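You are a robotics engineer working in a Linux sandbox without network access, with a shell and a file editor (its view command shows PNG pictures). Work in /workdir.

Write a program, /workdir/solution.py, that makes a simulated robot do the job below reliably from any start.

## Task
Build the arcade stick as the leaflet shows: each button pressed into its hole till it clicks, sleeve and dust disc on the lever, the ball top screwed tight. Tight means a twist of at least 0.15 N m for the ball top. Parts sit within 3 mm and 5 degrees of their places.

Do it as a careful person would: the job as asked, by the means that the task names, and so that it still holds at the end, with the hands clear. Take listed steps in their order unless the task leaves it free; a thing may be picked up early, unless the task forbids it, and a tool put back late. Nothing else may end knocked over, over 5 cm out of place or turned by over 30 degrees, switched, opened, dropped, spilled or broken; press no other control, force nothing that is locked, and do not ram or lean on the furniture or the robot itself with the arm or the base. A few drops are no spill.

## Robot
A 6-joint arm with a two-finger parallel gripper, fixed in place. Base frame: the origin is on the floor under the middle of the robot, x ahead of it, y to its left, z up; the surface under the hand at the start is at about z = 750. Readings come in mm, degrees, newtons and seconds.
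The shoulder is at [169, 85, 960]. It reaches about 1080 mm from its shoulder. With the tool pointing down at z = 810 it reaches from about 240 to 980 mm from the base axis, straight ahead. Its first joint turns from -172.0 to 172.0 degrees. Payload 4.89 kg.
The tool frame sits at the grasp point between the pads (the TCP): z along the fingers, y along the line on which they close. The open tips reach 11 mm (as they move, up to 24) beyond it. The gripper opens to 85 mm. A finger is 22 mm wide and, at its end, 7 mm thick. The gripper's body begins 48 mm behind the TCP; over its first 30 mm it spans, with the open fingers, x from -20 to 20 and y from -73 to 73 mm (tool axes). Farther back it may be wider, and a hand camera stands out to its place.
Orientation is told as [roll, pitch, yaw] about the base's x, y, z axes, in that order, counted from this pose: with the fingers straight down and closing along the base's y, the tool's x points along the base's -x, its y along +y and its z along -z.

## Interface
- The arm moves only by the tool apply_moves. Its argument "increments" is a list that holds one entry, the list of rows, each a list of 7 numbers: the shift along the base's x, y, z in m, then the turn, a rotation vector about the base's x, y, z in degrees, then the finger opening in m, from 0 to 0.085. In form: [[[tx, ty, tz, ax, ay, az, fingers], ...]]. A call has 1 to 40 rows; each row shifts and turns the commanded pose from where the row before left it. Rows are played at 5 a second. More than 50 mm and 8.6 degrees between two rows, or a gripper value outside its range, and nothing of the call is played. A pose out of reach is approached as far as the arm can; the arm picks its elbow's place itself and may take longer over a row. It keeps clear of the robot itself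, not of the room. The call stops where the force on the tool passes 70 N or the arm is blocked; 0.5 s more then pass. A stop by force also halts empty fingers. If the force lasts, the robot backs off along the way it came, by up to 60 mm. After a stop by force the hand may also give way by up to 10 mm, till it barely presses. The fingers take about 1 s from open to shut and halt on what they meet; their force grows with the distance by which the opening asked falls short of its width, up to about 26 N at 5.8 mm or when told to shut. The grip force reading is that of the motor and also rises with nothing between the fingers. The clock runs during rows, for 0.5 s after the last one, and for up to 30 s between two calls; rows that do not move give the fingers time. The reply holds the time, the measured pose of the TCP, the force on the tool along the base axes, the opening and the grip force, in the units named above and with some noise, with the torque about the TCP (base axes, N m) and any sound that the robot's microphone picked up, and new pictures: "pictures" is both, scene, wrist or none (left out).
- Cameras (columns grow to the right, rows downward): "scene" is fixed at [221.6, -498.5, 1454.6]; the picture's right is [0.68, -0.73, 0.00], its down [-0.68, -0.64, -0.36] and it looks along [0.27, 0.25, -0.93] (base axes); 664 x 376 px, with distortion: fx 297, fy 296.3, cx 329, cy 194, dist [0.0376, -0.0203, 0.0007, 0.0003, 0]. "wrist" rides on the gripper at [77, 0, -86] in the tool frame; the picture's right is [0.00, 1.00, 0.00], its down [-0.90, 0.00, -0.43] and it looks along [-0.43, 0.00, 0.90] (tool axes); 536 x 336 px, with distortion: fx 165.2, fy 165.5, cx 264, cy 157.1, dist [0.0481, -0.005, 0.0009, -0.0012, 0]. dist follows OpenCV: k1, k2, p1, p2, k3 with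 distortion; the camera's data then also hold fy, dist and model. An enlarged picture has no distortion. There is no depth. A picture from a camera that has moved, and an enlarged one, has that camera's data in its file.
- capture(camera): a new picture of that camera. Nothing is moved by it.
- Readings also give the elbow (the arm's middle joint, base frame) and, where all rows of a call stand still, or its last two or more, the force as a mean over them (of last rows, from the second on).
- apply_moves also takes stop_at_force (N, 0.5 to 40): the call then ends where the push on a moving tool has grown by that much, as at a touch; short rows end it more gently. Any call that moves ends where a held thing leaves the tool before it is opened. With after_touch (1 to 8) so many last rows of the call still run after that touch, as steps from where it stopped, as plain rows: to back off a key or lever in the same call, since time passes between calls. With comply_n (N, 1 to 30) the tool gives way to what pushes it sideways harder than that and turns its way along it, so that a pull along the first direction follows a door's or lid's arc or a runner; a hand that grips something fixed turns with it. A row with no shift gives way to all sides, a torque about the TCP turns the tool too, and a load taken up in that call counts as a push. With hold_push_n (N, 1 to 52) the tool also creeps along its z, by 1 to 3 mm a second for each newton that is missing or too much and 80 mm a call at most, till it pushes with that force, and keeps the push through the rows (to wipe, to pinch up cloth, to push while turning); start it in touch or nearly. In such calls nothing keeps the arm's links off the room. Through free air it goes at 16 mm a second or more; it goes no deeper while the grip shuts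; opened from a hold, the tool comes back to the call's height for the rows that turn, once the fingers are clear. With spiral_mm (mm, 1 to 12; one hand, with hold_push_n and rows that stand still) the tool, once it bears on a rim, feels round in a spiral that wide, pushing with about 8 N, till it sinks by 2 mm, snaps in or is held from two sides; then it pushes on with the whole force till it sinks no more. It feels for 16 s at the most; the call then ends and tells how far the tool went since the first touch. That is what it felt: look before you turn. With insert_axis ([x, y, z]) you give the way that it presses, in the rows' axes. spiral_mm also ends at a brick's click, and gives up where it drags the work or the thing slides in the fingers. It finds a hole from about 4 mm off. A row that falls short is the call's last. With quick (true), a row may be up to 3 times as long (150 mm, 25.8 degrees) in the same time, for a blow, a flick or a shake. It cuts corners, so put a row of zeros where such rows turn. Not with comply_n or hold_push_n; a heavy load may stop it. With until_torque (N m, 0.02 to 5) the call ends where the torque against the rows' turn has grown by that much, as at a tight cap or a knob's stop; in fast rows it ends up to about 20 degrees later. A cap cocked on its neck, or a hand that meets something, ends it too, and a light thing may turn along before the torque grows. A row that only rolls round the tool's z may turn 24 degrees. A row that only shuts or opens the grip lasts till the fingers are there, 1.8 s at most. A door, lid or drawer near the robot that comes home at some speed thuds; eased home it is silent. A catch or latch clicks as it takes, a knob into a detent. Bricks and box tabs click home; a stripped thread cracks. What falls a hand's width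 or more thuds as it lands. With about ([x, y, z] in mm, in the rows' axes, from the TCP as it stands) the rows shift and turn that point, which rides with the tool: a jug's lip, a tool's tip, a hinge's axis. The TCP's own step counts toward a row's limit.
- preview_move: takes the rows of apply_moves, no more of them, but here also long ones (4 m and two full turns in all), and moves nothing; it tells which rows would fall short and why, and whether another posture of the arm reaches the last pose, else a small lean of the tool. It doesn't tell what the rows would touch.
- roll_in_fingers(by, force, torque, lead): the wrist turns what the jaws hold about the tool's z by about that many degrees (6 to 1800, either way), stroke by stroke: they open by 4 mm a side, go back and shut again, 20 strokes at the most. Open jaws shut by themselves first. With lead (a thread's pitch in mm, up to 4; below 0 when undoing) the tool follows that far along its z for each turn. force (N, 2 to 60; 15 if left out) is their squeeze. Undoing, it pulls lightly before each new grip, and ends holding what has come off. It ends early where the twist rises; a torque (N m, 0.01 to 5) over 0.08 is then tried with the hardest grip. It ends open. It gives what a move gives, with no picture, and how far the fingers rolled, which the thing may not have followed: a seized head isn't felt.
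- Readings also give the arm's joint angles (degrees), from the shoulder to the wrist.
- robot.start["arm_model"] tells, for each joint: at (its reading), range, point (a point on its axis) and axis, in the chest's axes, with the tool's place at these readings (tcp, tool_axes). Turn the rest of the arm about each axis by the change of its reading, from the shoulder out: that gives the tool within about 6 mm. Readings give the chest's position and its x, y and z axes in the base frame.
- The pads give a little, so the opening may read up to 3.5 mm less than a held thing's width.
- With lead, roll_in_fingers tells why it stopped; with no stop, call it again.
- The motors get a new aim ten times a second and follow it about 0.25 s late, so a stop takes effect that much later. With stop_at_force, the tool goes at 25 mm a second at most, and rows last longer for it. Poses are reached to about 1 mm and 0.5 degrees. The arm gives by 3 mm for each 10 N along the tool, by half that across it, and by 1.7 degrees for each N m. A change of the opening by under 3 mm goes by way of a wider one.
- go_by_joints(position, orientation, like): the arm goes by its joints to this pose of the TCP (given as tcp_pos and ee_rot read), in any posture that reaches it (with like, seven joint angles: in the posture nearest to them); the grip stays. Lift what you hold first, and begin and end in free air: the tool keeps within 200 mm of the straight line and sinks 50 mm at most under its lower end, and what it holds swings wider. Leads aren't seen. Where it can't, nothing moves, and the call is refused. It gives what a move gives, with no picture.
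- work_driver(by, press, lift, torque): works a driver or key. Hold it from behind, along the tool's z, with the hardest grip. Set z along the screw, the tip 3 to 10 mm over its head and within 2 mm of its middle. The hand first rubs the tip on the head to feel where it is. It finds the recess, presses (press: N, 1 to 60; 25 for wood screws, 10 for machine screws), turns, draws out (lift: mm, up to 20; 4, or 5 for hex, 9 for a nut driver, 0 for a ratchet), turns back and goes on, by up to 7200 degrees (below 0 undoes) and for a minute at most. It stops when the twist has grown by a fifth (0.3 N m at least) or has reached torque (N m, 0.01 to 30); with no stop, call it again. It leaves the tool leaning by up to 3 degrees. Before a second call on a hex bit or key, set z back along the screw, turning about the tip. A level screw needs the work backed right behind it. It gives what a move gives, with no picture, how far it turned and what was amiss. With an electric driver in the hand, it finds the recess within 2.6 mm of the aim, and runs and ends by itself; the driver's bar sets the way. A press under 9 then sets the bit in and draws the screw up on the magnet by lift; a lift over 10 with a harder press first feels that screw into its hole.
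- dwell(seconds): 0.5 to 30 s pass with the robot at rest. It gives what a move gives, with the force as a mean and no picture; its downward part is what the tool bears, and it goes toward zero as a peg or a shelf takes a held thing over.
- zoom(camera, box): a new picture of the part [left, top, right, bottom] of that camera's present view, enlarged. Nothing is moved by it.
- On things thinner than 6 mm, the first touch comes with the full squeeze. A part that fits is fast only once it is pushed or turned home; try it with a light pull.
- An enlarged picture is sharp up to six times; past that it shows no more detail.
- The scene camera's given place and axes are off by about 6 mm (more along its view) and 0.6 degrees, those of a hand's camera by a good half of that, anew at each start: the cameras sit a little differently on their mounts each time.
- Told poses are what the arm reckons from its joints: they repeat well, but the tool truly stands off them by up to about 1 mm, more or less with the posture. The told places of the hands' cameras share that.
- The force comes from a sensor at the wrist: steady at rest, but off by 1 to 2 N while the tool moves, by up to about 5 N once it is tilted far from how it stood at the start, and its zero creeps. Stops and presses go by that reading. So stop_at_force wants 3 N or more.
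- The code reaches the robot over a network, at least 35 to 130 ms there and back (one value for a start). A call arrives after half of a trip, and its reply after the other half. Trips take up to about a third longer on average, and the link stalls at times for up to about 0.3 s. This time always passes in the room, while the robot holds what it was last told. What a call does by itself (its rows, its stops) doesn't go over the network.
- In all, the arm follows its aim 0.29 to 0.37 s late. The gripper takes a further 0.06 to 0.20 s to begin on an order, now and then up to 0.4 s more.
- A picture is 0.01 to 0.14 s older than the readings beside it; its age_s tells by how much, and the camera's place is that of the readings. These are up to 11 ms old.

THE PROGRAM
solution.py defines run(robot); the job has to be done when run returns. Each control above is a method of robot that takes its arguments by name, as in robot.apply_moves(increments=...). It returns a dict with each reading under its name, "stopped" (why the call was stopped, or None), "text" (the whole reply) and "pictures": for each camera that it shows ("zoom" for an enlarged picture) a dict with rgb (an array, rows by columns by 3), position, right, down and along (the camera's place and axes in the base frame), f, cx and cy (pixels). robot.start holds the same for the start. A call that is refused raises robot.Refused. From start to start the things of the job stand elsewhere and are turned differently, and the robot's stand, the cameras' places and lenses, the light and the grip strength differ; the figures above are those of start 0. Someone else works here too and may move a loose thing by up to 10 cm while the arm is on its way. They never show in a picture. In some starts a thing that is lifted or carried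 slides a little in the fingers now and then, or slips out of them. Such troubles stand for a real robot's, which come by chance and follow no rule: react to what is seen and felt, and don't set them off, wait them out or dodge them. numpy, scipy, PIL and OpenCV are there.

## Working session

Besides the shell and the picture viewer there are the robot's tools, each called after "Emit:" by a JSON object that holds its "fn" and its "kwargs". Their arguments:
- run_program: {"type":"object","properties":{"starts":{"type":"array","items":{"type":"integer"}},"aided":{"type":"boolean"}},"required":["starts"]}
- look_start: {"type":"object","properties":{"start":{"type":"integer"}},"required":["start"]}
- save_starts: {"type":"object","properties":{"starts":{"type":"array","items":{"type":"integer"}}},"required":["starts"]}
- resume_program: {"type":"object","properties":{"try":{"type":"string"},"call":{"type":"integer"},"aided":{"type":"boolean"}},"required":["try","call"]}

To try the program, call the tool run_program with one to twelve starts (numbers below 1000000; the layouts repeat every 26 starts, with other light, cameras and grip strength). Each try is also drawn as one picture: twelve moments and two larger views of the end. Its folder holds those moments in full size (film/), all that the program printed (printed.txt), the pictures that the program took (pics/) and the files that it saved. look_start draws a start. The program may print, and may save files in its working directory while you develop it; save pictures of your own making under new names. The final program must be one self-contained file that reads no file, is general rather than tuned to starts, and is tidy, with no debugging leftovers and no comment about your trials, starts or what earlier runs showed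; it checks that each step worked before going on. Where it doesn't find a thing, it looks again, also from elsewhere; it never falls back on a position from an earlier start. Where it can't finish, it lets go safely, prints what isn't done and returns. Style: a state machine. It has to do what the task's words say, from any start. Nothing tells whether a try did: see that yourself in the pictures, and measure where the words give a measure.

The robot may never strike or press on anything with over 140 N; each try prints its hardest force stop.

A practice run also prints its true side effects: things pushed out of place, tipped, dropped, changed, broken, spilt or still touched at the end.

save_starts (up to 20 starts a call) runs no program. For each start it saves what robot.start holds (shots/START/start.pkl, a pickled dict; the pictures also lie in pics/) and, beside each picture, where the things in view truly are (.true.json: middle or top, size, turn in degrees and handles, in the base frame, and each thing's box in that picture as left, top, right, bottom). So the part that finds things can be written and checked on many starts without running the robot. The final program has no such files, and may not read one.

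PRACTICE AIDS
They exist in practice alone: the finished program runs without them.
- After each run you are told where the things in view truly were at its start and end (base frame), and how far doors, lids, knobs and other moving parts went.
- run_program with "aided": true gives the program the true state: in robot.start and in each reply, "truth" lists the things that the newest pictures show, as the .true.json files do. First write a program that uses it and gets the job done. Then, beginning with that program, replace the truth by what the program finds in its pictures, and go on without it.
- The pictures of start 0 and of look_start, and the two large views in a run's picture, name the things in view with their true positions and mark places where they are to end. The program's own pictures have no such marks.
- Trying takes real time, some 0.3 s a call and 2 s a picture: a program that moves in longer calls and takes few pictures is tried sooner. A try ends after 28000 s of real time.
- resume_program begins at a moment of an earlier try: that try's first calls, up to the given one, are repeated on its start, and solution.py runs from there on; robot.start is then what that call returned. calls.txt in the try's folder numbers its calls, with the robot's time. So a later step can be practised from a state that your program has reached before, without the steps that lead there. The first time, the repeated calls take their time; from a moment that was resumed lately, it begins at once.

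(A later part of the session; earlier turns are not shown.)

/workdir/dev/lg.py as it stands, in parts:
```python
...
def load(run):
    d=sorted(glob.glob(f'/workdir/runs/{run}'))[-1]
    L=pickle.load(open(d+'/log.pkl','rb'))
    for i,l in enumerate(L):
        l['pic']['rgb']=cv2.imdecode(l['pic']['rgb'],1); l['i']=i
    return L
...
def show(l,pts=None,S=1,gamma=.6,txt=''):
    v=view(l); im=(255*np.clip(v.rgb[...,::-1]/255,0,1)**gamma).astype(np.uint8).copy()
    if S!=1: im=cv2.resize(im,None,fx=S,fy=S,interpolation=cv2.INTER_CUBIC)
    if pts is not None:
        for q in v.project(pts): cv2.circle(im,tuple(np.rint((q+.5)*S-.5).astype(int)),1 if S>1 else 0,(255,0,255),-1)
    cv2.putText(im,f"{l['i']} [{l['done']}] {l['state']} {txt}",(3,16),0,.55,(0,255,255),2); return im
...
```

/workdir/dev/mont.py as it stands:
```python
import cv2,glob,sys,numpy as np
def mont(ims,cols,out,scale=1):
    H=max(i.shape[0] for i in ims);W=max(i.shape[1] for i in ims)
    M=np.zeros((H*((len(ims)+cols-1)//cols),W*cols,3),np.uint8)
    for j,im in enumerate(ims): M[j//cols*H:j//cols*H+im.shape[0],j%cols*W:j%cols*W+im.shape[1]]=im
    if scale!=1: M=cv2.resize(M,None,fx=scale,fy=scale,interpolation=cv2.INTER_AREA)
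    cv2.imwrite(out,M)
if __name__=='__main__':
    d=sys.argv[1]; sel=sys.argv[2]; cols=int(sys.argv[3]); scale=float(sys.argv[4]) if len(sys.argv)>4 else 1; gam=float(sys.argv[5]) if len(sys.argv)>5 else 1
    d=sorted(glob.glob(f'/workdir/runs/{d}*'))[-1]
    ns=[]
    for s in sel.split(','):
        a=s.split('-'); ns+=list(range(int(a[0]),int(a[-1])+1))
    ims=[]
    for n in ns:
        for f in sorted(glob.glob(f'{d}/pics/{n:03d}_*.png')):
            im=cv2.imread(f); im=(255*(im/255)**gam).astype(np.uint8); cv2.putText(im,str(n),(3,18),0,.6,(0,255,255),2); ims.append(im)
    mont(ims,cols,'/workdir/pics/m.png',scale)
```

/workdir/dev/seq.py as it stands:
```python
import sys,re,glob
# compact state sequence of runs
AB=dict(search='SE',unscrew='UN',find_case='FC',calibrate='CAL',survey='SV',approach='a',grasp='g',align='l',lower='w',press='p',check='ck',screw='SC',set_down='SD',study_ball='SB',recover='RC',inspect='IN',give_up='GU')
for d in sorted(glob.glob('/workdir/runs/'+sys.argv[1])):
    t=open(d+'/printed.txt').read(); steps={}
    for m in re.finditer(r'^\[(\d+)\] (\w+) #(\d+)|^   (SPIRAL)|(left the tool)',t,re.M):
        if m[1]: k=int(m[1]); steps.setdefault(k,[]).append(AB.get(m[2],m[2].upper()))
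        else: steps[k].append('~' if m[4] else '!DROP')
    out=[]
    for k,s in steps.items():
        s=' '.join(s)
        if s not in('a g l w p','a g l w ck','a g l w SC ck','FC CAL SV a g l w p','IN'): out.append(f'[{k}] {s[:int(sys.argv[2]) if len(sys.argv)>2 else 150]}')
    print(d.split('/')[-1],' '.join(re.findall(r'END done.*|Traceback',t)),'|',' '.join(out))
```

Emit:
{"fn": "run_program", "kwargs": {"starts": [80,81,82,83,85,86,89,92,94,97,98,105]}}

```text
start 80: the program ran to its end; ended at 897 s after 419 calls; force stops 0; side effects: none; picture: runs/024_start80/film.png
truly, at the start (base frame, mm): arcade stick case middle [341.0, 454.0, 792.0], turned 136.0 degrees; lever sleeve middle [730.0, 548.0, 762.0], turned -75.0 degrees; dust disc middle [645.0, 601.0, 764.0], turned -51.0 degrees; blue arcade button middle [486.0, 505.0, 766.0], turned -57.0 degrees; red arcade button middle [506.0, 758.0, 766.0], turned 123.0 degrees; yellow arcade button middle [271.0, 754.0, 766.0], turned -17.0 degrees; green arcade button middle [414.0, 776.0, 766.0], turned -41.0 degrees; red arcade button middle [536.0, 449.0, 766.0], turned 146.0 degrees; yellow arcade button middle [275.0, 678.0, 766.0], turned -129.0 degrees; green arcade button middle [551.0, 700.0, 766.0], turned -109.0 degrees; blue arcade button middle [404.0, 583.0, 766.0], turned 12.0 degrees; small white button middle [365.0, 670.0, 764.0], turned -4.0 degrees; small white button middle [335.0, 731.0, 764.0], turned 40.0 degrees; ball top middle [520.0, 602.0, 767.0], turned -138.0 degrees; thumb nut middle [528.0, 356.0, 756.0], turned -45.0 degrees; thumb nut middle [563.0, 392.0, 756.0], turned -45.0 degrees
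truly, at the end (base frame, mm): arcade stick case middle [341.0, 454.0, 792.0], turned 136.0 degrees; dust disc middle [399.0, 405.0, 801.0], turned -50.0 degrees; blue arcade button middle [291.0, 534.0, 792.0], turned -55.0 degrees; red arcade button middle [372.0, 463.0, 792.0], turned 94.0 degrees; yellow arcade button middle [338.0, 479.0, 792.0], turned -68.0 degrees; green arcade button middle [312.0, 504.0, 792.0], turned -16.0 degrees; red arcade button middle [312.0, 452.0, 792.0], turned 142.0 degrees; yellow arcade button middle [286.0, 477.0, 792.0], turned -110.0 degrees; green arcade button middle [264.0, 507.0, 792.0], turned -110.0 degrees; blue arcade button middle [346.0, 435.0, 792.0], turned -39.0 degrees; small white button middle [259.0, 449.0, 793.0], turned 55.0 degrees; small white button middle [285.0, 424.0, 793.0], turned 38.0 degrees; ball top middle [399.0, 404.0, 842.0], turned -157.0 degrees; thumb nut middle [528.0, 356.0, 756.0], turned -45.0 degrees; thumb nut middle [563.0, 392.0, 756.0], turned -45.0 degrees; round cell middle [619.0, 436.0, 764.0], turned -45.0 degrees

start 81: the program ran to its end; ended at 855 s after 397 calls; force stops 0; side effects: none; picture: runs/024_start81/film.png
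truly, at the start (base frame, mm): arcade stick case middle [502.0, 513.0, 792.0], turned -94.0 degrees; lever sleeve middle [456.0, 729.0, 762.0], turned -119.0 degrees; dust disc middle [722.0, 436.0, 764.0], turned -92.0 degrees; blue arcade button middle [659.0, 453.0, 766.0], turned -90.0 degrees; red arcade button middle [734.0, 622.0, 766.0], turned -77.0 degrees; yellow arcade button middle [691.0, 703.0, 766.0], turned 27.0 degrees; green arcade button middle [661.0, 568.0, 766.0], turned 124.0 degrees; red arcade button middle [659.0, 395.0, 766.0], turned 58.0 degrees; yellow arcade button middle [629.0, 506.0, 766.0], turned 99.0 degrees; green arcade button middle [592.0, 690.0, 766.0], turned -11.0 degrees; blue arcade button middle [748.0, 760.0, 766.0], turned -81.0 degrees; small white button middle [507.0, 787.0, 764.0], turned 64.0 degrees; small white button middle [629.0, 633.0, 764.0], turned -65.0 degrees; ball top middle [735.0, 375.0, 772.0], turned -65.0 degrees; thumb nut middle [475.0, 329.0, 756.0], turned -90.0 degrees; thumb nut middle [475.0, 279.0, 756.0], turned -90.0 degrees
truly, at the end (base frame, mm): arcade stick case middle [502.0, 512.0, 792.0], turned -94.0 degrees; lever sleeve middle [504.0, 588.0, 812.0], turned -141.0 degrees; dust disc middle [503.0, 588.0, 801.0], turned -91.0 degrees; blue arcade button middle [513.0, 528.0, 792.0], turned -29.0 degrees; red arcade button middle [475.0, 530.0, 792.0], turned 23.0 degrees; yellow arcade button middle [484.0, 494.0, 792.0], turned 27.0 degrees; green arcade button middle [482.0, 458.0, 792.0], turned 126.0 degrees; red arcade button middle [522.0, 491.0, 792.0], turned 78.0 degrees; yellow arcade button middle [520.0, 455.0, 792.0], turned 107.0 degrees; green arcade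 button middle [510.0, 420.0, 792.0], turned -9.0 degrees; blue arcade button middle [472.0, 422.0, 792.0], turned -79.0 degrees; small white button middle [557.0, 452.0, 793.0], turned 42.0 degrees; small white button middle [560.0, 488.0, 793.0], turned -66.0 degrees; ball top middle [503.0, 589.0, 842.0], turned -88.0 degrees; thumb nut middle [525.0, 329.0, 756.0], turned -90.0 degrees; thumb nut middle [475.0, 329.0, 756.0], turned -90.0 degrees

start 82: the program ran to its end; ended at 803 s after 402 calls; force stops 0; side effects: none; picture: runs/024_start82/film.png
truly, at the start (base frame, mm): arcade stick case middle [563.0, 378.0, 792.0], turned -9.0 degrees; lever sleeve middle [715.0, 538.0, 762.0], turned -3.0 degrees; dust disc middle [822.0, 261.0, 764.0], turned -90.0 degrees; blue arcade button middle [752.0, 308.0, 766.0], turned -85.0 degrees; red arcade button middle [825.0, 613.0, 766.0], turned 46.0 degrees; yellow arcade button middle [819.0, 514.0, 766.0], turned 123.0 degrees; green arcade button middle [752.0, 403.0, 766.0], turned 170.0 degrees; red arcade button middle [747.0, 247.0, 766.0], turned 56.0 degrees; yellow arcade button middle [684.0, 634.0, 766.0], turned -152.0 degrees; green arcade button middle [831.0, 425.0, 766.0], turned -101.0 degrees; blue arcade button middle [735.0, 472.0, 766.0], turned 169.0 degrees; small white button middle [574.0, 513.0, 764.0], turned -7.0 degrees; small white button middle [810.0, 361.0, 764.0], turned -143.0 degrees; ball top middle [822.0, 204.0, 772.0], turned -90.0 degrees; thumb nut middle [575.0, 179.0, 756.0], turned -90.0 degrees; thumb nut middle [625.0, 179.0, 756.0], turned -90.0 degrees
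truly, at the end (base frame, mm): arcade stick case middle [563.0, 378.0, 792.0], turned -9.0 degrees; dust disc middle [487.0, 386.0, 801.0], turned -80.0 degrees; blue arcade button middle [650.0, 340.0, 792.0], turned -34.0 degrees; red arcade button middle [542.0, 353.0, 792.0], turned 43.0 degrees; yellow arcade button middle [621.0, 391.0, 792.0], turned 35.0 degrees; green arcade button middle [656.0, 378.0, 792.0], turned 171.0 degrees; red arcade button middle [586.0, 396.0, 792.0], turned 77.0 degrees; yellow arcade button middle [580.0, 359.0, 792.0], turned 164.0 degrees; green arcade button middle [615.0, 353.0, 792.0], turned -60.0 degrees; blue arcade button middle [548.0, 390.0, 792.0], turned 168.0 degrees; small white button middle [627.0, 428.0, 793.0], turned -29.0 degrees; small white button middle [592.0, 434.0, 793.0], turned -140.0 degrees; ball top middle [487.0, 386.0, 842.0], turned -100.0 degrees; thumb nut middle [575.0, 179.0, 756.0], turned -90.0 degrees; thumb nut middle [625.0, 179.0, 756.0], turned -90.0 degrees; round cell middle [696.0, 171.0, 764.0], turned -90.0 degrees

start 83: the program ran to its end; ended at 776 s after 375 calls; force stops 0; side effects: none; picture: runs/024_start83/film.png
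truly, at the start (base frame, mm): arcade stick case middle [534.0, 320.0, 792.0], turned -169.0 degrees; lever sleeve middle [603.0, 508.0, 762.0], turned -164.0 degrees; dust disc middle [832.0, 263.0, 764.0], turned -83.0 degrees; blue arcade button middle [760.0, 318.0, 766.0], turned -95.0 degrees; red arcade button middle [849.0, 621.0, 766.0], turned -1.0 degrees; yellow arcade button middle [824.0, 567.0, 766.0], turned 3.0 degrees; green arcade button middle [768.0, 661.0, 766.0], turned 16.0 degrees; red arcade button middle [763.0, 253.0, 766.0], turned 41.0 degrees; yellow arcade button middle [742.0, 393.0, 766.0], turned -15.0 degrees; green arcade button middle [721.0, 456.0, 766.0], turned -85.0 degrees; blue arcade button middle [803.0, 497.0, 766.0], turned -179.0 degrees; small white button middle [798.0, 373.0, 764.0], turned -91.0 degrees; small white button middle [646.0, 494.0, 764.0], turned -27.0 degrees; ball top middle [839.0, 207.0, 772.0], turned -83.0 degrees
truly, at the end (base frame, mm): arcade stick case middle [534.0, 320.0, 792.0], turned -169.0 degrees; lever sleeve middle [608.0, 339.0, 812.0], turned -168.0 degrees; dust disc middle [608.0, 339.0, 801.0], turned -82.0 degrees; blue arcade button middle [551.0, 314.0, 792.0], turned -96.0 degrees; red arcade button middle [544.0, 351.0, 792.0], turned 30.0 degrees; yellow arcade button middle [511.0, 332.0, 792.0], turned -44.0 degrees; green arcade button middle [476.0, 325.0, 792.0], turned 165.0 degrees; red arcade button middle [518.0, 295.0, 792.0], turned 80.0 degrees; yellow arcade button middle [483.0, 288.0, 792.0], turned -64.0 degrees; green arcade button middle [446.0, 288.0, 792.0], turned -87.0 degrees; blue arcade button middle [439.0, 325.0, 792.0], turned -128.0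 degrees; small white button middle [490.0, 251.0, 793.0], turned -93.0 degrees; small white button middle [525.0, 258.0, 793.0], turned -27.0 degrees; ball top middle [607.0, 339.0, 842.0], turned -103.0 degrees; thumb nut middle [575.0, 179.0, 756.0], turned -90.0 degrees; thumb nut middle [625.0, 179.0, 756.0], turned -90.0 degrees

start 85: the program ran to its end; ended at 860 s after 410 calls; force stops 0; side effects: none; picture: runs/024_start85/film.png
truly, at the start (base frame, mm): arcade stick case middle [452.0, 363.0, 792.0], turned 82.0 degrees; lever sleeve middle [643.0, 372.0, 762.0], turned -42.0 degrees; dust disc middle [738.0, 330.0, 764.0], turned -84.0 degrees; blue arcade button middle [595.0, 433.0, 766.0], turned 85.0 degrees; red arcade button middle [534.0, 537.0, 766.0], turned 53.0 degrees; yellow arcade button middle [719.0, 681.0, 766.0], turned -102.0 degrees; green arcade button middle [662.0, 482.0, 766.0], turned 24.0 degrees; red arcade button middle [702.0, 424.0, 766.0], turned 89.0 degrees; yellow arcade button middle [664.0, 305.0, 766.0], turned 114.0 degrees; green arcade button middle [702.0, 545.0, 766.0], turned 107.0 degrees; blue arcade button middle [513.0, 670.0, 766.0], turned 31.0 degrees; small white button middle [509.0, 595.0, 764.0], turned -151.0 degrees; small white button middle [594.0, 293.0, 764.0], turned -143.0 degrees; ball top middle [743.0, 273.0, 772.0], turned -84.0 degrees; fume fan base middle [502.0, 0.0, 787.0], turned -90.0 degrees; fan guard middle [615.0, 73.0, 765.0], turned -90.0 degrees
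truly, at the end (base frame, mm): arcade stick case middle [452.0, 363.0, 792.0], turned 82.0 degrees; dust disc middle [445.0, 287.0, 801.0], turned -82.0 degrees; blue arcade button middle [440.0, 349.0, 792.0], turned 134.0 degrees; red arcade button middle [477.0, 343.0, 792.0], turned 156.0 degrees; yellow arcade button middle [470.0, 381.0, 792.0], turned -113.0 degrees; green arcade button middle [476.0, 416.0, 792.0], turned 27.0 degrees; red arcade button middle [433.0, 386.0, 792.0], turned 92.0 degrees; yellow arcade button middle [438.0, 422.0, 792.0], turned 121.0 degrees; green arcade button middle [450.0, 456.0, 792.0], turned 107.0 degrees; blue arcade button middle [487.0, 451.0, 792.0], turned -58.0 degrees; small white button middle [395.0, 391.0, 793.0], turned -151.0 degrees; small white button middle [400.0, 427.0, 793.0], turned -100.0 degrees; ball top middle [445.0, 287.0, 842.0], turned -104.0 degrees; thumb nut middle [475.0, 179.0, 756.0], turned -90.0 degrees; thumb nut middle [525.0, 179.0, 756.0], turned -90.0 degrees; round cell middle [596.0, 171.0, 764.0], turned -90.0 degrees

start 86: the program ran to its end; ended at 865 s after 404 calls; force stops 0; side effects: none; picture: runs/024_start86/film.png
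truly, at the start (base frame, mm): arcade stick case middle [504.0, 396.0, 792.0], turned -83.0 degrees; lever sleeve middle [711.0, 443.0, 762.0], turned -110.0 degrees; dust disc middle [772.0, 311.0, 764.0], turned -90.0 degrees; blue arcade button middle [633.0, 561.0, 766.0], turned -21.0 degrees; red arcade button middle [740.0, 729.0, 766.0], turned -106.0 degrees; yellow arcade button middle [699.0, 559.0, 766.0], turned -6.0 degrees; green arcade button middle [650.0, 455.0, 766.0], turned 21.0 degrees; red arcade button middle [714.0, 353.0, 766.0], turned 98.0 degrees; yellow arcade button middle [634.0, 395.0, 766.0], turned 88.0 degrees; green arcade button middle [777.0, 581.0, 766.0], turned 125.0 degrees; blue arcade button middle [621.0, 657.0, 766.0], turned -23.0 degrees; small white button middle [755.0, 523.0, 764.0], turned -156.0 degrees; small white button middle [576.0, 592.0, 764.0], turned 114.0 degrees; ball top middle [653.0, 330.0, 767.0], turned -145.0 degrees; thumb nut middle [525.0, 229.0, 756.0], turned -90.0 degrees; thumb nut middle [525.0, 179.0, 756.0], turned -90.0 degrees
truly, at the end (base frame, mm): arcade stick case middle [504.0, 396.0, 792.0], turned -83.0 degrees; dust disc middle [491.0, 471.0, 801.0], turned -68.0 degrees; blue arcade button middle [512.0, 413.0, 792.0], turned 40.0 degrees; red arcade button middle [474.0, 408.0, 792.0], turned -28.0 degrees; yellow arcade button middle [491.0, 374.0, 792.0], turned -7.0 degrees; green arcade button middle [530.0, 306.0, 792.0], turned 23.0 degrees; red arcade button middle [528.0, 379.0, 792.0], turned 98.0 degrees; yellow arcade button middle [533.0, 343.0, 792.0], turned 112.0 degrees; green arcade button middle [495.0, 338.0, 792.0], turned 74.0 degrees; blue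 arcade button middle [493.0, 302.0, 792.0], turned -82.0 degrees; small white button middle [566.0, 383.0, 793.0], turned -151.0 degrees; small white button middle [570.0, 348.0, 793.0], turned 140.0 degrees; ball top middle [491.0, 471.0, 842.0], turned -163.0 degrees; thumb nut middle [525.0, 229.0, 756.0], turned -90.0 degrees; thumb nut middle [575.0, 229.0, 756.0], turned -90.0 degrees; round cell middle [646.0, 221.0, 764.0], turned -90.0 degrees

start 89: the program ran to its end; ended at 883 s after 426 calls; force stops 0; side effects: none; picture: runs/024_start89/film.png
truly, at the start (base frame, mm): arcade stick case middle [380.0, 552.0, 792.0], turned 86.0 degrees; lever sleeve middle [549.0, 416.0, 762.0], turned -19.0 degrees; dust disc middle [729.0, 373.0, 764.0], turned -96.0 degrees; blue arcade button middle [554.0, 555.0, 766.0], turned 78.0 degrees; red arcade button middle [616.0, 436.0, 766.0], turned 64.0 degrees; yellow arcade button middle [611.0, 659.0, 766.0], turned 166.0 degrees; green arcade button middle [696.0, 492.0, 766.0], turned 8.0 degrees; red arcade button middle [581.0, 348.0, 766.0], turned 54.0 degrees; yellow arcade button middle [725.0, 746.0, 766.0], turned 155.0 degrees; green arcade button middle [451.0, 366.0, 766.0], turned 70.0 degrees; blue arcade button middle [659.0, 599.0, 766.0], turned 158.0 degrees; small white button middle [534.0, 624.0, 764.0], turned -70.0 degrees; small white button middle [510.0, 477.0, 764.0], turned 157.0 degrees; ball top middle [723.0, 317.0, 772.0], turned -96.0 degrees; rubber spacer middle [525.0, -27.0, 754.0], turned -90.0 degrees; cell cover middle [625.0, -55.0, 762.0], turned -90.0 degrees
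truly, at the end (base frame, mm): arcade stick case middle [380.0, 552.0, 792.0], turned 86.0 degrees; dust disc middle [378.0, 475.0, 801.0], turned -98.0 degrees; blue arcade button middle [410.0, 642.0, 792.0], turned 60.0 degrees; red arcade button middle [407.0, 534.0, 792.0], turned -6.0 degrees; yellow arcade button middle [362.0, 609.0, 792.0], turned 166.0 degrees; green arcade button middle [400.0, 606.0, 792.0], turned 17.0 degrees; red arcade button middle [360.0, 573.0, 792.0], turned 51.0 degrees; yellow arcade button middle [397.0, 571.0, 792.0], turned 148.0 degrees; green arcade button middle [372.0, 645.0, 792.0], turned 73.0 degrees; blue arcade button middle [369.0, 537.0, 792.0], turned -153.0 degrees; small white button middle [322.0, 576.0, 793.0], turned -71.0 degrees; small white button middle [324.0, 612.0, 793.0], turned -175.0 degrees; ball top middle [379.0, 476.0, 842.0], turned -115.0 degrees; thumb nut middle [475.0, 279.0, 756.0], turned -90.0 degrees; thumb nut middle [525.0, 279.0, 756.0], turned -90.0 degrees; thumb nut middle [475.0, 229.0, 756.0], turned -90.0 degrees

start 92: the program ran to its end; ended at 959 s after 464 calls; force stops 0; side effects: none; picture: runs/024_start92/film.png
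truly, at the start (base frame, mm): arcade stick case middle [588.0, 107.0, 792.0], turned -86.0 degrees; lever sleeve middle [785.0, 221.0, 762.0], turned 159.0 degrees; dust disc middle [823.0, 12.0, 764.0], turned -88.0 degrees; blue arcade button middle [736.0, 57.0, 766.0], turned -90.0 degrees; red arcade button middle [752.0, 292.0, 766.0], turned -28.0 degrees; yellow arcade button middle [815.0, 174.0, 766.0], turned -171.0 degrees; green arcade button middle [833.0, 370.0, 766.0], turned 147.0 degrees; red arcade button middle [751.0, 1.0, 766.0], turned 117.0 degrees; yellow arcade button middle [711.0, 212.0, 766.0], turned 84.0 degrees; green arcade button middle [650.0, 333.0, 766.0], turned 88.0 degrees; blue arcade button middle [842.0, 240.0, 766.0], turned 127.0 degrees; small white button middle [663.0, 269.0, 764.0], turned -79.0 degrees; small white button middle [742.0, 106.0, 764.0], turned -111.0 degrees; ball top middle [853.0, -99.0, 766.0], turned -26.0 degrees
truly, at the end (base frame, mm): arcade stick case middle [588.0, 106.0, 792.0], turned -85.0 degrees; dust disc middle [577.0, 181.0, 801.0], turned -86.0 degrees; blue arcade button middle [596.0, 123.0, 792.0], turned -131.0 degrees; red arcade button middle [611.0, 88.0, 792.0], turned -32.0 degrees; yellow arcade button middle [573.0, 85.0, 792.0], turned -174.0 degrees; green arcade button middle [576.0, 49.0, 792.0], turned 135.0 degrees; red arcade button middle [559.0, 120.0, 792.0], turned 101.0 degrees; yellow arcade button middle [614.0, 52.0, 792.0], turned 124.0 degrees; green arcade button middle [610.0, 16.0, 792.0], turned 36.0 degrees; blue arcade button middle [572.0, 13.0, 792.0], turned 126.0 degrees; small white button middle [649.0, 91.0, 793.0], turned -81.0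 degrees; small white button middle [652.0, 55.0, 793.0], turned -83.0 degrees; ball top middle [578.0, 182.0, 842.0], turned 37.0 degrees; thumb nut middle [625.0, -71.0, 756.0], turned -90.0 degrees; thumb nut middle [575.0, -71.0, 756.0], turned -90.0 degrees; round cell middle [696.0, -79.0, 764.0], turned -90.0 degrees

start 94: the program ran to its end; ended at 750 s after 353 calls; force stops 0; side effects: none; picture: runs/024_start94/film.png
truly, at the start (base frame, mm): arcade stick case middle [529.0, 365.0, 792.0], turned -93.0 degrees; lever sleeve middle [677.0, 586.0, 762.0], turned -99.0 degrees; dust disc middle [732.0, 246.0, 764.0], turned -81.0 degrees; blue arcade button middle [657.0, 494.0, 766.0], turned -96.0 degrees; red arcade button middle [737.0, 470.0, 766.0], turned 148.0 degrees; yellow arcade button middle [388.0, 466.0, 766.0], turned 133.0 degrees; green arcade button middle [551.0, 598.0, 766.0], turned -156.0 degrees; red arcade button middle [659.0, 245.0, 766.0], turned 58.0 degrees; yellow arcade button middle [691.0, 339.0, 766.0], turned 7.0 degrees; green arcade button middle [727.0, 645.0, 766.0], turned -102.0 degrees; blue arcade button middle [623.0, 561.0, 766.0], turned 12.0 degrees; small white button middle [666.0, 411.0, 764.0], turned -5.0 degrees; small white button middle [733.0, 414.0, 764.0], turned 170.0 degrees; ball top middle [740.0, 190.0, 772.0], turned -81.0 degrees; round cell middle [596.0, 171.0, 764.0], turned -90.0 degrees; thumb nut middle [525.0, 179.0, 756.0], turned -90.0 degrees
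truly, at the end (base frame, mm): arcade stick case middle [528.0, 365.0, 792.0], turned -93.0 degrees; dust disc middle [529.0, 441.0, 801.0], turned -82.0 degrees; blue arcade button middle [539.0, 380.0, 792.0], turned -47.0 degrees; red arcade button middle [501.0, 382.0, 792.0], turned 96.0 degrees; yellow arcade button middle [511.0, 346.0, 792.0], turned 70.0 degrees; green arcade button middle [538.0, 272.0, 792.0], turned 178.0 degrees; red arcade button middle [549.0, 343.0, 792.0], turned 56.0 degrees; yellow arcade button middle [547.0, 307.0, 792.0], turned 27.0 degrees; green arcade button middle [509.0, 310.0, 792.0], turned -123.0 degrees; blue arcade button middle [500.0, 274.0, 792.0], turned -6.0 degrees; small white button middle [587.0, 341.0, 793.0], turned -3.0 degrees; small white button middle [585.0, 305.0, 793.0], turned -160.0 degrees; ball top middle [529.0, 441.0, 842.0], turned -92.0 degrees; thumb nut middle [525.0, 179.0, 756.0], turned -90.0 degrees; round cell middle [596.0, 171.0, 764.0], turned -90.0 degrees; round cell middle [634.0, 171.0, 764.0], turned 90.0 degrees

start 97: the program ran to its end; ended at 943 s after 444 calls; force stops 0; side effects: none; picture: runs/024_start97/film.png
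truly, at the start (base frame, mm): arcade stick case middle [422.0, 293.0, 792.0], turned 22.0 degrees; lever sleeve middle [725.0, 337.0, 762.0], turned 112.0 degrees; dust disc middle [722.0, 211.0, 764.0], turned -90.0 degrees; blue arcade button middle [658.0, 259.0, 766.0], turned -80.0 degrees; red arcade button middle [632.0, 386.0, 766.0], turned 40.0 degrees; yellow arcade button middle [613.0, 577.0, 766.0], turned 179.0 degrees; green arcade button middle [729.0, 523.0, 766.0], turned 121.0 degrees; red arcade button middle [643.0, 199.0, 766.0], turned 35.0 degrees; yellow arcade button middle [608.0, 312.0, 766.0], turned 96.0 degrees; green arcade button middle [619.0, 449.0, 766.0], turned 166.0 degrees; blue arcade button middle [676.0, 645.0, 766.0], turned 6.0 degrees; small white button middle [692.0, 443.0, 764.0], turned -84.0 degrees; small white button middle [678.0, 307.0, 764.0], turned -85.0 degrees; ball top middle [708.0, 100.0, 766.0], turned 86.0 degrees; thumb nut middle [475.0, 129.0, 756.0], turned -90.0 degrees; thumb nut middle [525.0, 129.0, 756.0], turned -90.0 degrees
truly, at the end (base frame, mm): arcade stick case middle [422.0, 293.0, 792.0], turned 22.0 degrees; dust disc middle [354.0, 260.0, 801.0], turned -88.0 degrees; blue arcade button middle [404.0, 296.0, 792.0], turned -67.0 degrees; red arcade button middle [418.0, 261.0, 792.0], turned 94.0 degrees; yellow arcade button middle [447.0, 285.0, 792.0], turned 151.0 degrees; green arcade button middle [480.0, 299.0, 792.0], turned 157.0 degrees; red arcade button middle [433.0, 320.0, 792.0], turned 32.0 degrees; yellow arcade button middle [466.0, 334.0, 792.0], turned 56.0 degrees; green arcade button middle [502.0, 341.0, 792.0], turned 165.0 degrees; blue arcade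 button middle [516.0, 306.0, 792.0], turned 20.0 degrees; small white button middle [418.0, 356.0, 793.0], turned -88.0 degrees; small white button middle [452.0, 369.0, 793.0], turned -87.0 degrees; ball top middle [353.0, 260.0, 842.0], turned -87.0 degrees; thumb nut middle [475.0, 129.0, 756.0], turned -90.0 degrees; thumb nut middle [525.0, 129.0, 756.0], turned -90.0 degrees; round cell middle [596.0, 121.0, 764.0], turned -90.0 degrees

start 98: the program ran to its end; ended at 1097 s after 555 calls; force stops 0; side effects: none; picture: runs/024_start98/film.png
truly, at the start (base frame, mm): arcade stick case middle [533.0, -346.0, 792.0], turned 52.0 degrees; lever sleeve middle [612.0, -462.0, 762.0], turned -176.0 degrees; dust disc middle [672.0, -583.0, 764.0], turned -134.0 degrees; blue arcade button middle [642.0, -430.0, 766.0], turned -126.0 degrees; red arcade button middle [799.0, -297.0, 766.0], turned 125.0 degrees; yellow arcade button middle [848.0, -242.0, 766.0], turned 38.0 degrees; green arcade button middle [682.0, -475.0, 766.0], turned -129.0 degrees; red arcade button middle [610.0, -532.0, 766.0], turned 14.0 degrees; yellow arcade button middle [625.0, -188.0, 766.0], turned -30.0 degrees; green arcade button middle [834.0, -338.0, 766.0], turned 129.0 degrees; blue arcade button middle [739.0, -393.0, 766.0], turned 130.0 degrees; small white button middle [881.0, -314.0, 764.0], turned 31.0 degrees; small white button middle [770.0, -481.0, 764.0], turned 104.0 degrees; ball top middle [590.0, -657.0, 766.0], turned 149.0 degrees
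truly, at the end (base frame, mm): arcade stick case middle [533.0, -346.0, 792.0], turned 52.0 degrees; lever sleeve middle [490.0, -409.0, 812.0], turned -174.0 degrees; dust disc middle [491.0, -409.0, 801.0], turned -124.0 degrees; blue arcade button middle [608.0, -287.0, 792.0], turned -130.0 degrees; red arcade button middle [546.0, -376.0, 792.0], turned 87.0 degrees; yellow arcade button middle [558.0, -340.0, 792.0], turned -5.0 degrees; green arcade button middle [578.0, -264.0, 792.0], turned -129.0 degrees; red arcade button middle [528.0, -317.0, 792.0], turned 13.0 degrees; yellow arcade button middle [550.0, -288.0, 792.0], turned -61.0 degrees; green arcade button middle [580.0, -312.0, 792.0], turned -110.0 degrees; blue arcade button middle [516.0, -353.0, 792.0], turned 81.0 degrees; small white button middle [520.0, -265.0, 793.0], turned 63.0 degrees; small white button middle [498.0, -293.0, 793.0], turned 104.0 degrees; ball top middle [773.0, -21.0, 767.0], turned -8.0 degrees

start 105: the program ran to its end; ended at 1055 s after 506 calls; force stops 0; side effects: none; picture: runs/024_start105/film.png
truly, at the start (base frame, mm): arcade stick case middle [335.0, -473.0, 792.0], turned -87.0 degrees; lever sleeve middle [343.0, -726.0, 762.0], turned -114.0 degrees; dust disc middle [261.0, -772.0, 764.0], turned 180.0 degrees; blue arcade button middle [315.0, -650.0, 766.0], turned -174.0 degrees; red arcade button middle [675.0, -722.0, 766.0], turned -60.0 degrees; yellow arcade button middle [546.0, -774.0, 766.0], turned 13.0 degrees; green arcade button middle [483.0, -687.0, 766.0], turned 131.0 degrees; red arcade button middle [274.0, -706.0, 766.0], turned 13.0 degrees; yellow arcade button middle [397.0, -655.0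, 766.0], turned 2.0 degrees; green arcade button middle [441.0, -775.0, 766.0], turned 22.0 degrees; blue arcade button middle [606.0, -663.0, 766.0], turned 71.0 degrees; small white button middle [474.0, -499.0, 764.0], turned -76.0 degrees; small white button middle [399.0, -718.0, 764.0], turned 52.0 degrees; ball top middle [151.0, -755.0, 766.0], turned 47.0 degrees; thumb nut middle [179.0, -525.0, 756.0], turned 180.0 degrees; thumb nut middle [179.0, -575.0, 756.0], turned 180.0 degrees
truly, at the end (base frame, mm): arcade stick case middle [335.0, -472.0, 792.0], turned -87.0 degrees; dust disc middle [328.0, -396.0, 801.0], turned 89.0 degrees; blue arcade button middle [344.0, -456.0, 792.0], turned -172.0 degrees; red arcade button middle [307.0, -458.0, 792.0], turned -83.0 degrees; yellow arcade button middle [320.0, -493.0, 792.0], turned -49.0 degrees; green arcade button middle [355.0, -563.0, 792.0], turned 135.0 degrees; red arcade button middle [358.0, -491.0, 792.0], turned 11.0 degrees; yellow arcade button middle [360.0, -527.0, 792.0], turned -60.0 degrees; green arcade button middle [322.0, -529.0, 792.0], turned 63.0 degrees; blue arcade button middle [317.0, -565.0, 792.0], turned 112.0 degrees; small white button middle [396.0, -489.0, 793.0], turned -78.0 degrees; small white button middle [398.0, -525.0, 793.0], turned 52.0 degrees; ball top middle [327.0, -397.0, 842.0], turned 144.0 degrees; thumb nut middle [179.0, -525.0, 756.0], turned 180.0 degrees; thumb nut middle [179.0, -575.0, 756.0], turned 180.0 degrees; thumb nut middle [129.0, -525.0, 756.0], turned 180.0 degrees
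```

```bash
cd /workdir && python3 dev/seq.py '024*' 200; awk '/^\[12\]/{f=1} f' runs/024_start98/printed.txt | cut -c1-170 | head -70
```

```text
024_start105 END done 13 calls 506 pics 94 t 1055.0 | [11] a g l w ~ ck SE a a a a a a g l w ck [12] a a g SD SB a g SD SB a g l w SC ck
024_start80 END done 13 calls 419 pics 77 t 897.3 | [12] a g SD SB a g l w SC ck
024_start81 END done 13 calls 397 pics 73 t 855.0 | [12] a g SD SB a g l w SC ck
024_start82 END done 13 calls 402 pics 73 t 803.3 | [7] a g !DROP RC ck SE a g l w p [12] a a g l w SC ck
024_start83 END done 13 calls 375 pics 71 t 776.1 | [12] a a g l w SC ck
024_start85 END done 13 calls 410 pics 78 t 859.7 | [12] a g SD SB a g l w SC ck
024_start86 END done 13 calls 404 pics 75 t 865.0 | [12] a g SD SB a g l w SC ck
024_start89 END done 13 calls 426 pics 85 t 883.1 | [12] a g SD SB a g l w SC ck
024_start92 END done 13 calls 464 pics 82 t 959.3 | [11] a g l w ~ ck [12] a a g SD SB a g SD SB a g l w SC ck
024_start94 END done 13 calls 353 pics 73 t 749.7 | [6] a g l l w p [12] a a g l w SC ck
024_start97 END done 13 calls 444 pics 82 t 943.3 | [12] a a g SD SB a g SD SB a g l w SC ck
024_start98 END done 12 calls 555 pics 136 t 1097.4 | [7] a g a SE a g l w p [12] a a g SD RC !DROP RC ck SE a RC FC a RC FC a RC FC a RC FC a RC FC a RC FC a RC FC a RC FC a RC FC a RC FC a RC FC a RC FC a GU
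[12] approach #378 t=655 pic=69
      measure ball[ 589.8 -657.7  765.7]t110b-133s0.97
[12] approach #382 t=664 pic=70
      measure ball[ 589.8 -657.7  765.7]t110b-132s0.96
    grasp(c47.2 yaw-133lean-0 [-6.5  0.  16.5] w35)
[12] grasp #388 t=675 pic=71
    hold [-6.6 -0.  17. ] up-lean 110 36.0 w 33.7 
[12] set_down #392 t=682 pic=71
   #394 appl p=[ 695.5 -403.7  886.2] w=18.1 F=[ 1.6  2.8 -2.1] None ['thud']
[12] recover #394 t=687 pic=71
   #395 appl p=[ 695.3 -403.9  888.8] w=0.0 F=[ 1.9  3.2 -1.7] row 2: the held thing left the tool 
[12] recover #395 t=688 pic=71
[12] check #398 t=693 pic=71
      fit_case d=[0.1 0.  0.4 0. ] share=0.76
      fit_outline d=[ 0.6 -0.1 -0.7] share=0.23
[12] search #402 t=697 pic=73
      find_pose pic76 x2 ball[ 556.9 -384.6  816.2]t0b0s0.53 -> ball[ 542.8 -373.1  785.6]t0b0s0.00
      find_pose pic78 x2 ball[ 534.9 -323.4  816.2]t0b0s0.42 -> ball[ 529.2 -324.3  814.5]t0b0s0.26
      find_pose pic80 x2 ball[ 948.9 -456.6  766.2]t0b0s0.26 -> ball[ 949.  -456.8  766.3]t0b0s-0.01
      find_pose pic83 x2 ball[ 564.3 -377.8  816.2]t0b0s0.45 -> ball[ 541.7 -376.3  789.8]t0b0s0.00
      find_pose pic85 x2 ball[ 535.8 -321.   816.2]t0b0s0.41 -> ball[ 527.  -318.4  794. ]t0b0s0.38
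      find_pose pic89 x2 ball[ 490.3 -409.3  851.2]t0b0s0.50 -> ball[ 490.4 -409.9  850.8]t0b0s-0.08
      find_pose pic91 x2 ball[ 542.4 -374.6  816.2]t0b0s0.47 -> ball[ 545.6 -378.   796. ]t0b0s0.44
      find_pose pic95 x2 ball[ 539.6 -365.1  816.2]t0b0s0.52 -> ball[ 546.5 -378.8  793.6]t0b0s0.32
      find_pose pic97 x2 ball[ 490.3 -409.3  851.2]t0b0s0.50 -> ball[ 490.  -409.8  850.2]t0b0s-0.08
      find_pose pic99 x2 ball[ 992.2 -512.5  766.2]t0b0s0.34 -> ball[1012.6 -532.2  751.4]t0b0s0.12
      find_pose pic103 x2 ball[ 546.2 -894.2  766.2]t0b0s0.28 -> ball[ 545.3 -886.7  766.9]t0b0s0.32
      find_pose pic107 x2 ball[ 532.3 -886.4  766.2]t0b0s0.31 -> ball[ 538.7 -827.6  807.2]t0b0s0.06
      find_pose pic111 x2 ball[769.3 -22.2 766.2]t0b0s0.57 -> ball[773.4 -21.7 765.4]t0b0s0.78
[12] approach #468 t=760 pic=112
   #470 appl p=[752.3 -52.3 886.4] w=46.6 F=[-0.7  1.4 -0.4] row 11: TOUCH 
[12] recover #470 t=776 pic=112
[12] find_case #471 t=779 pic=112
      search_case [0.78, [ 533.7 -346.8  800.    51. ]]
      fit_case d=[ 0.1 -0.7 -0.1  1.1] share=0.52
    [ 533.8 -347.5  799.9   52.1]
[12] approach #475 t=786 pic=114
   #477 appl p=[750.5 -50.1 886.3] w=46.6 F=[ 0.   0.9 -0.2] row 11: TOUCH 
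[12] recover #477 t=801 pic=114
[12] find_case #478 t=804 pic=114
      search_case [0.78, [ 533.8 -347.5  799.9   51. ]]
      fit_case d=[0.  0.2 0.1 1.1] share=0.57
    [ 533.8 -347.3  800.    52.1]
[12] approach #482 t=811 pic=116
   #484 appl p=[748.4 -62.9 886. ] w=46.6 F=[-2.1 -0.4  0.9] row 11: TOUCH 
[12] recover #484 t=828 pic=116
[12] find_case #485 t=831 pic=116
      search_case [0.78, [ 533.8 -347.3  800.    51. ]]
      fit_case d=[-0.  -0.   0.1  1.1] share=0.53
    [ 533.8 -347.3  800.1   52.1]
[12] approach #489 t=839 pic=118
   #491 appl p=[752.9 -52.  885.8] w=46.6 F=[-0.7  1.2 -0.3] row 11: TOUCH 
[12] recover #491 t=856 pic=118
[12] find_case #492 t=859 pic=118
      search_case [0.78, [ 533.8 -347.3  800.1   51. ]]
      fit_case d=[ 0.1 -0.4 -0.1  1.1] share=0.52
    [ 533.9 -347.7  800.    52.1]
[12] approach #496 t=866 pic=120
   #498 appl p=[750.4 -50.3 886.3] w=46.6 F=[-1.1  1.3  0.3] row 11: TOUCH 
[12] recover #498 t=881 pic=120
[12] find_case #499 t=884 pic=120
      search_case [0.78, [ 533.9 -347.7  800.    51. ]]
      fit_case d=[-0.1  0.2  0.   1.1] share=0.51
    [ 533.8 -347.5  800.    52.1]
[12] approach #503 t=891 pic=122
   #505 appl p=[747.2 -64.  886.2] w=46.6 F=[-2.5  0.4  1.4] row 11: TOUCH 
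[12] recover #505 t=908 pic=122
[12] find_case #506 t=911 pic=122
      search_case [0.78, [ 533.8 -347.5  800.    51. ]]
      fit_case d=[-0.1 -0.   0.1  1.1] share=0.51
```

```bash
cd /workdir && cat > /tmp/m3.py <<'EOF'
import sys; sys.path.insert(0,'/workdir/dev')
from lg import *
import os
L=load('024_start98')
fs=sorted(os.listdir('/workdir/runs/024_start98/film')); print(fs)
ims=[show(L[n]) for n in (108,109,110,111)]+[cv2.resize(cv2.imread('/workdir/runs/024_start98/film/'+f),(536,336)) for f in fs[-5:-3]]
mont(ims,3,'/workdir/pics/m.png',0.8)
EOF
python3 /tmp/m3.py; awk '/^\[11\]/{f=1} /^\[12\]/{f=0} f' runs/024_start105/printed.txt | cut -c1-170
```

```text
['00_0s.png', '01_34s.png', '02_85s.png', '03_124s.png', '04_174s.png', '05_243s.png', '06_375s.png', '07_522s.png', '08_644s.png', '09_758s.png', '10_936s.png', '11_1097s.png']
[11] approach #334 t=586 pic=59
      measure disc[ 261.3 -771.1  763.6]t0b0s0.88
    grasp(c0.3 yaw-96lean8 [ 1.3  0.  17.6] w38)
[11] grasp #338 t=594 pic=60
    hold [ 1.2  0.  18.1] up-lean 8 None w 37.6 
[11] align #342 t=603 pic=60
      fit_case d=[-0.2 -0.1  0.1 -0. ] share=0.75
      find_held d=[-0.1 -0.3  0. ] turn=0.0 share=0.95
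    hold [ 1.1 -0.3 18.1] up-lean 8 None w 37.6 [yaw-96lean8, 5.13]
[11] lower #345 t=608 pic=62
   #355 appl p=[ 327.3 -395.5  839.9] w=37.6 F=[-0.3 -0.2  1.9] row 13: TOUCH 
   SPIRAL [' first touch: [1.2, 0.4, -1.3]']
   #356 appl p=[ 328.5 -395.   838.3] w=36.9 F=[-0.5 -0.3  2.2] row 3: it sank and bears again, or is held from tw 
[11] check #358 t=635 pic=62
      fit_case d=[ 0.8  0.3 -0.1 -0.2] share=0.72
      fit_outline d=[ 0.1 -0.1  0.3] share=0.51
[11] search #361 t=637 pic=64
      find_pose pic66 x2 disc[ 327.9 -396.2  810.6]t0b0s0.50 -> disc[ 327.7 -396.9  820.7]t29b-85s0.79
[11] approach #367 t=642 pic=67
      measure disc[ 327.4 -398.2  824.1]t35b-74s0.71
[11] approach #370 t=659 pic=68
      measure disc[ 327.8 -396.8  823.1]t31b-82s0.81
[11] approach #373 t=667 pic=69
      measure disc[ 327.4 -397.7  822.6]t47b-76s0.74
[11] approach #376 t=674 pic=70
      measure disc[ 327.6 -398.9  825. ]t38b-74s0.69
[11] approach #378 t=676 pic=71
      measure disc[ 327.6 -396.3  823.1]t31b-82s0.83
[11] approach #381 t=684 pic=72
      measure disc[ 327.5 -397.4  822.8]t30b-84s0.88
    grasp(c4.4 yaw92lean22 [ 1.1  0.  17.9] w38)
[11] grasp #384 t=692 pic=73
    hold [ 0.6 -0.  18.1] up-lean -8 None w 37.6 
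[11] align #390 t=702 pic=73
      fit_case d=[ 0.1  0.  -0.1 -0. ] share=0.71
      find_held d=[1.2 0.9 0.1] turn=0.0 share=0.85
    hold [ 1.8  0.9 18.2] up-lean -8 None w 37.6 [yaw-8lean-8, 6.32]
[11] lower #394 t=708 pic=75
[11] check #398 t=718 pic=75
      fit_case d=[-0.2  0.1  0.2  0. ] share=0.74
      fit_outline d=[0.1 0.4 0.5] share=0.84
```

View /workdir/pics/m.png

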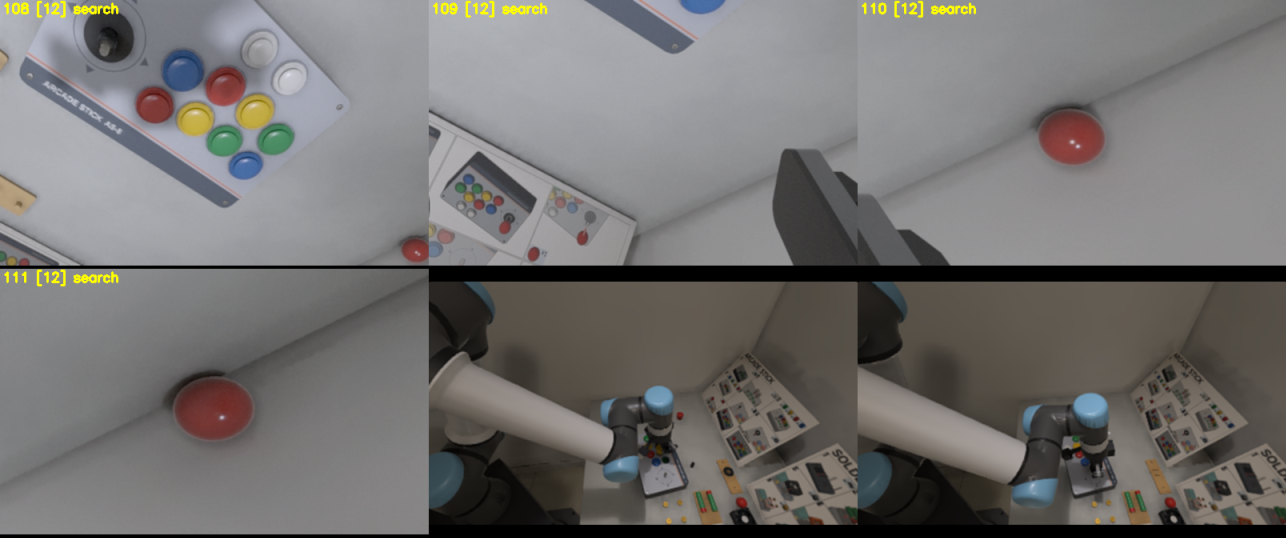

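```bash
cd /workdir && cat dev/x_disc.py | head -30; echo ------; cat dev/x_drop.py | head -40; sed -n '400,403p' runs/024_start98/calls.txt | cut -c1-200; head -12 runs/024_start98/printed.txt | cut -c1-200
```

```text
# ======== experiment: pinching the flat disc
def run(robot):
    r=_Proxy(robot); j=Job(r); a=j.arm; b=j.bench
    try:
        j.find_case(); j.calibrate(); j.survey(); b.done=11; b.__class__.filled=property(lambda s:0)
        while j.approach() is not State.GRASP: pass
        j.grasp(); j.put_aside(); j.set_down(); home=b.parts[-1].middle.copy()
        for lean,shut,shift,extra in [(l,s,d,e) for l,e in ((-36,0),(-36,3),(-48,0),(36,0)) for s in (0,35) for d in (-1.2,0,1.2)]:
            b.parts=[p for p in b.parts if p.kind!='disc']
            j.travel(at_height(home,b.table+110),attitude(a.outward(home)),60); v=j.look(home,200)
            c=[np.array(t['centre']) for t in _LOG[-1]['truth'] if 'disc' in t['name']][0]
            part=j.measure(Part('disc',c,UP))
            if part is None: print('XX lost',c); break
            axes=np.array([attitude(y,lean) for y in range(0,360,6)])
            corner=np.array([np.sign(lean)*11,0,tip_length(38)])
            pos=at_height(part.middle,b.table)-axes@corner-shift*unit(axes[:,:,2]*[1,1,0])*-1
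            c=b.strain(pos+2*UP,axes,48,part); i=c.argmin()
            if not np.isfinite(c[i]): print('XX no room',lean); continue
            axes,pos=axes[i],pos[i]
            j.travel(pos+25*UP,axes,48); a.centre(corner,pos+axes@corner,.3)
            a.feel(pos[2]-6,force=4.0,step=2.0); z=a.position[2]
            if extra: a.go(a.position-extra*UP)
            a.go(opening=shut,rest=3); w=[a.width,a.reply['gripper_force']]; off=(a.position-pos)@unit(axes[:,2]*[1,1,0])
            a.go(pos+12*UP,step=4,rest=2); w.append(a.width)
            for n in range(3):
                a.go(pos+12*UP+(n%2*2-1)*12*axes[:,1],step=30); w.append(a.width)
            a.go(pos+12*UP,rest=10); j.look(part.middle,60)
            up=[(t['centre'][2],t['tilt']) for t in _LOG[-1]['truth'] if 'disc' in t['name']]
            print('XX',lean,extra,shut,shift,f'off {off:.1f}',w,up)
------

# ======== experiment: drop everything and take labelled pictures
def run(robot):
    r=_Proxy(robot); j=Job(r); a=j.arm; b=j.bench
    names=dict(white='white',sleeve='sleeve',disc='disc',ball='ball top')
    try:
        j.find_case(); j.calibrate(); j.survey(); b.__class__.filled=property(lambda s:0)
        kit=[p.middle.copy() for p in b.parts]; fallen=[]
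        for step in (0,1,10,11,12,2,3,4,5):
            b.done=step; b.bumps=[(c,18.,c[2]+18) for c in fallen]; b.tried=[]
            try:
                if not any(j.approach() is State.GRASP for _ in range(3)): continue
                if j.grasp() is State.APPROACH: continue
                j.hold.lean=None
                j.align()
            except Interrupted: pass
            if a.clamped: j.let_go(60)
            elif j.hold: j.let_go(20)
            a.go(a.position+20*UP,rest=10); _ST[0]='data'
            seen=None
            for n,v in zip(range(3),j.lookouts()):
                c=[np.array(t['centre']) for t in _LOG[-1]['truth'] if names.get(j.kind,j.kind+' arcade') in t['name']]
                c=[x for x in c if all(np.linalg.norm(x-y)>12 for y in [p.centre for p in b.parts]+fallen)]
                if c:
                    seen=c[0]; j.look(seen+r.rng.uniform(-8,8,3)*[1,1,0],100); _LOG[-1]['close']=(j.kind,seen)
                    if n==0:
                        asides=[a.position+side*a.axes[:,1] for side in (-90,90)]
                        j.move(min(asides,key=lambda p:b.outside(p)+999*~a.reaches(p,a.axes)),rest=2)
                        j.look(seen,100); _LOG[-1]['close']=(j.kind,seen)
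            print('XX',j.kind,seen,j.left_at)
            if seen is not None: fallen.append(seen)
        _ST[0]='round'
        for views in j.round_trip(45*heading(137.)): pass
    finally:
        _pickle.dump(_LOG,open('log.pkl','wb')); print(' '*4000)
400 696.9 s apply_moves
401 696.9 s zoom
402 697.0 s zoom
403 699.7 s apply_moves
[0] find_case #0 t=0 pic=0
      search_case [0.87, [ 527.5 -337.5  800.    51. ]]
      search_case [0.85, [ 532.5 -347.5  800.    51. ]]
      fit_case d=[ 0.  -1.2  0.2  0.9] share=0.93
    [ 532.5 -348.7  800.2   51.9]
[0] calibrate #5 t=8 pic=2
    [-0.  -0.6  0.2  0.  -0.3  0.1] [ 533.5 -347.2  799.6   52.1]
[0] survey #25 t=42 pic=12
    disc0.77 blue0.72 sleeve0.71 white0.70 green0.70 red0.70 yellow0.70 red0.69 white0.69 green0.68 yellow0.67 blue0.66 ball0.92
[0] approach #47 t=73 pic=24
      measure white[ 769.6 -482.1  772.3]t0b0s0.83
    grasp(c0.3 yaw-42lean8 [ 1.3  0.  16.7] w27)
```

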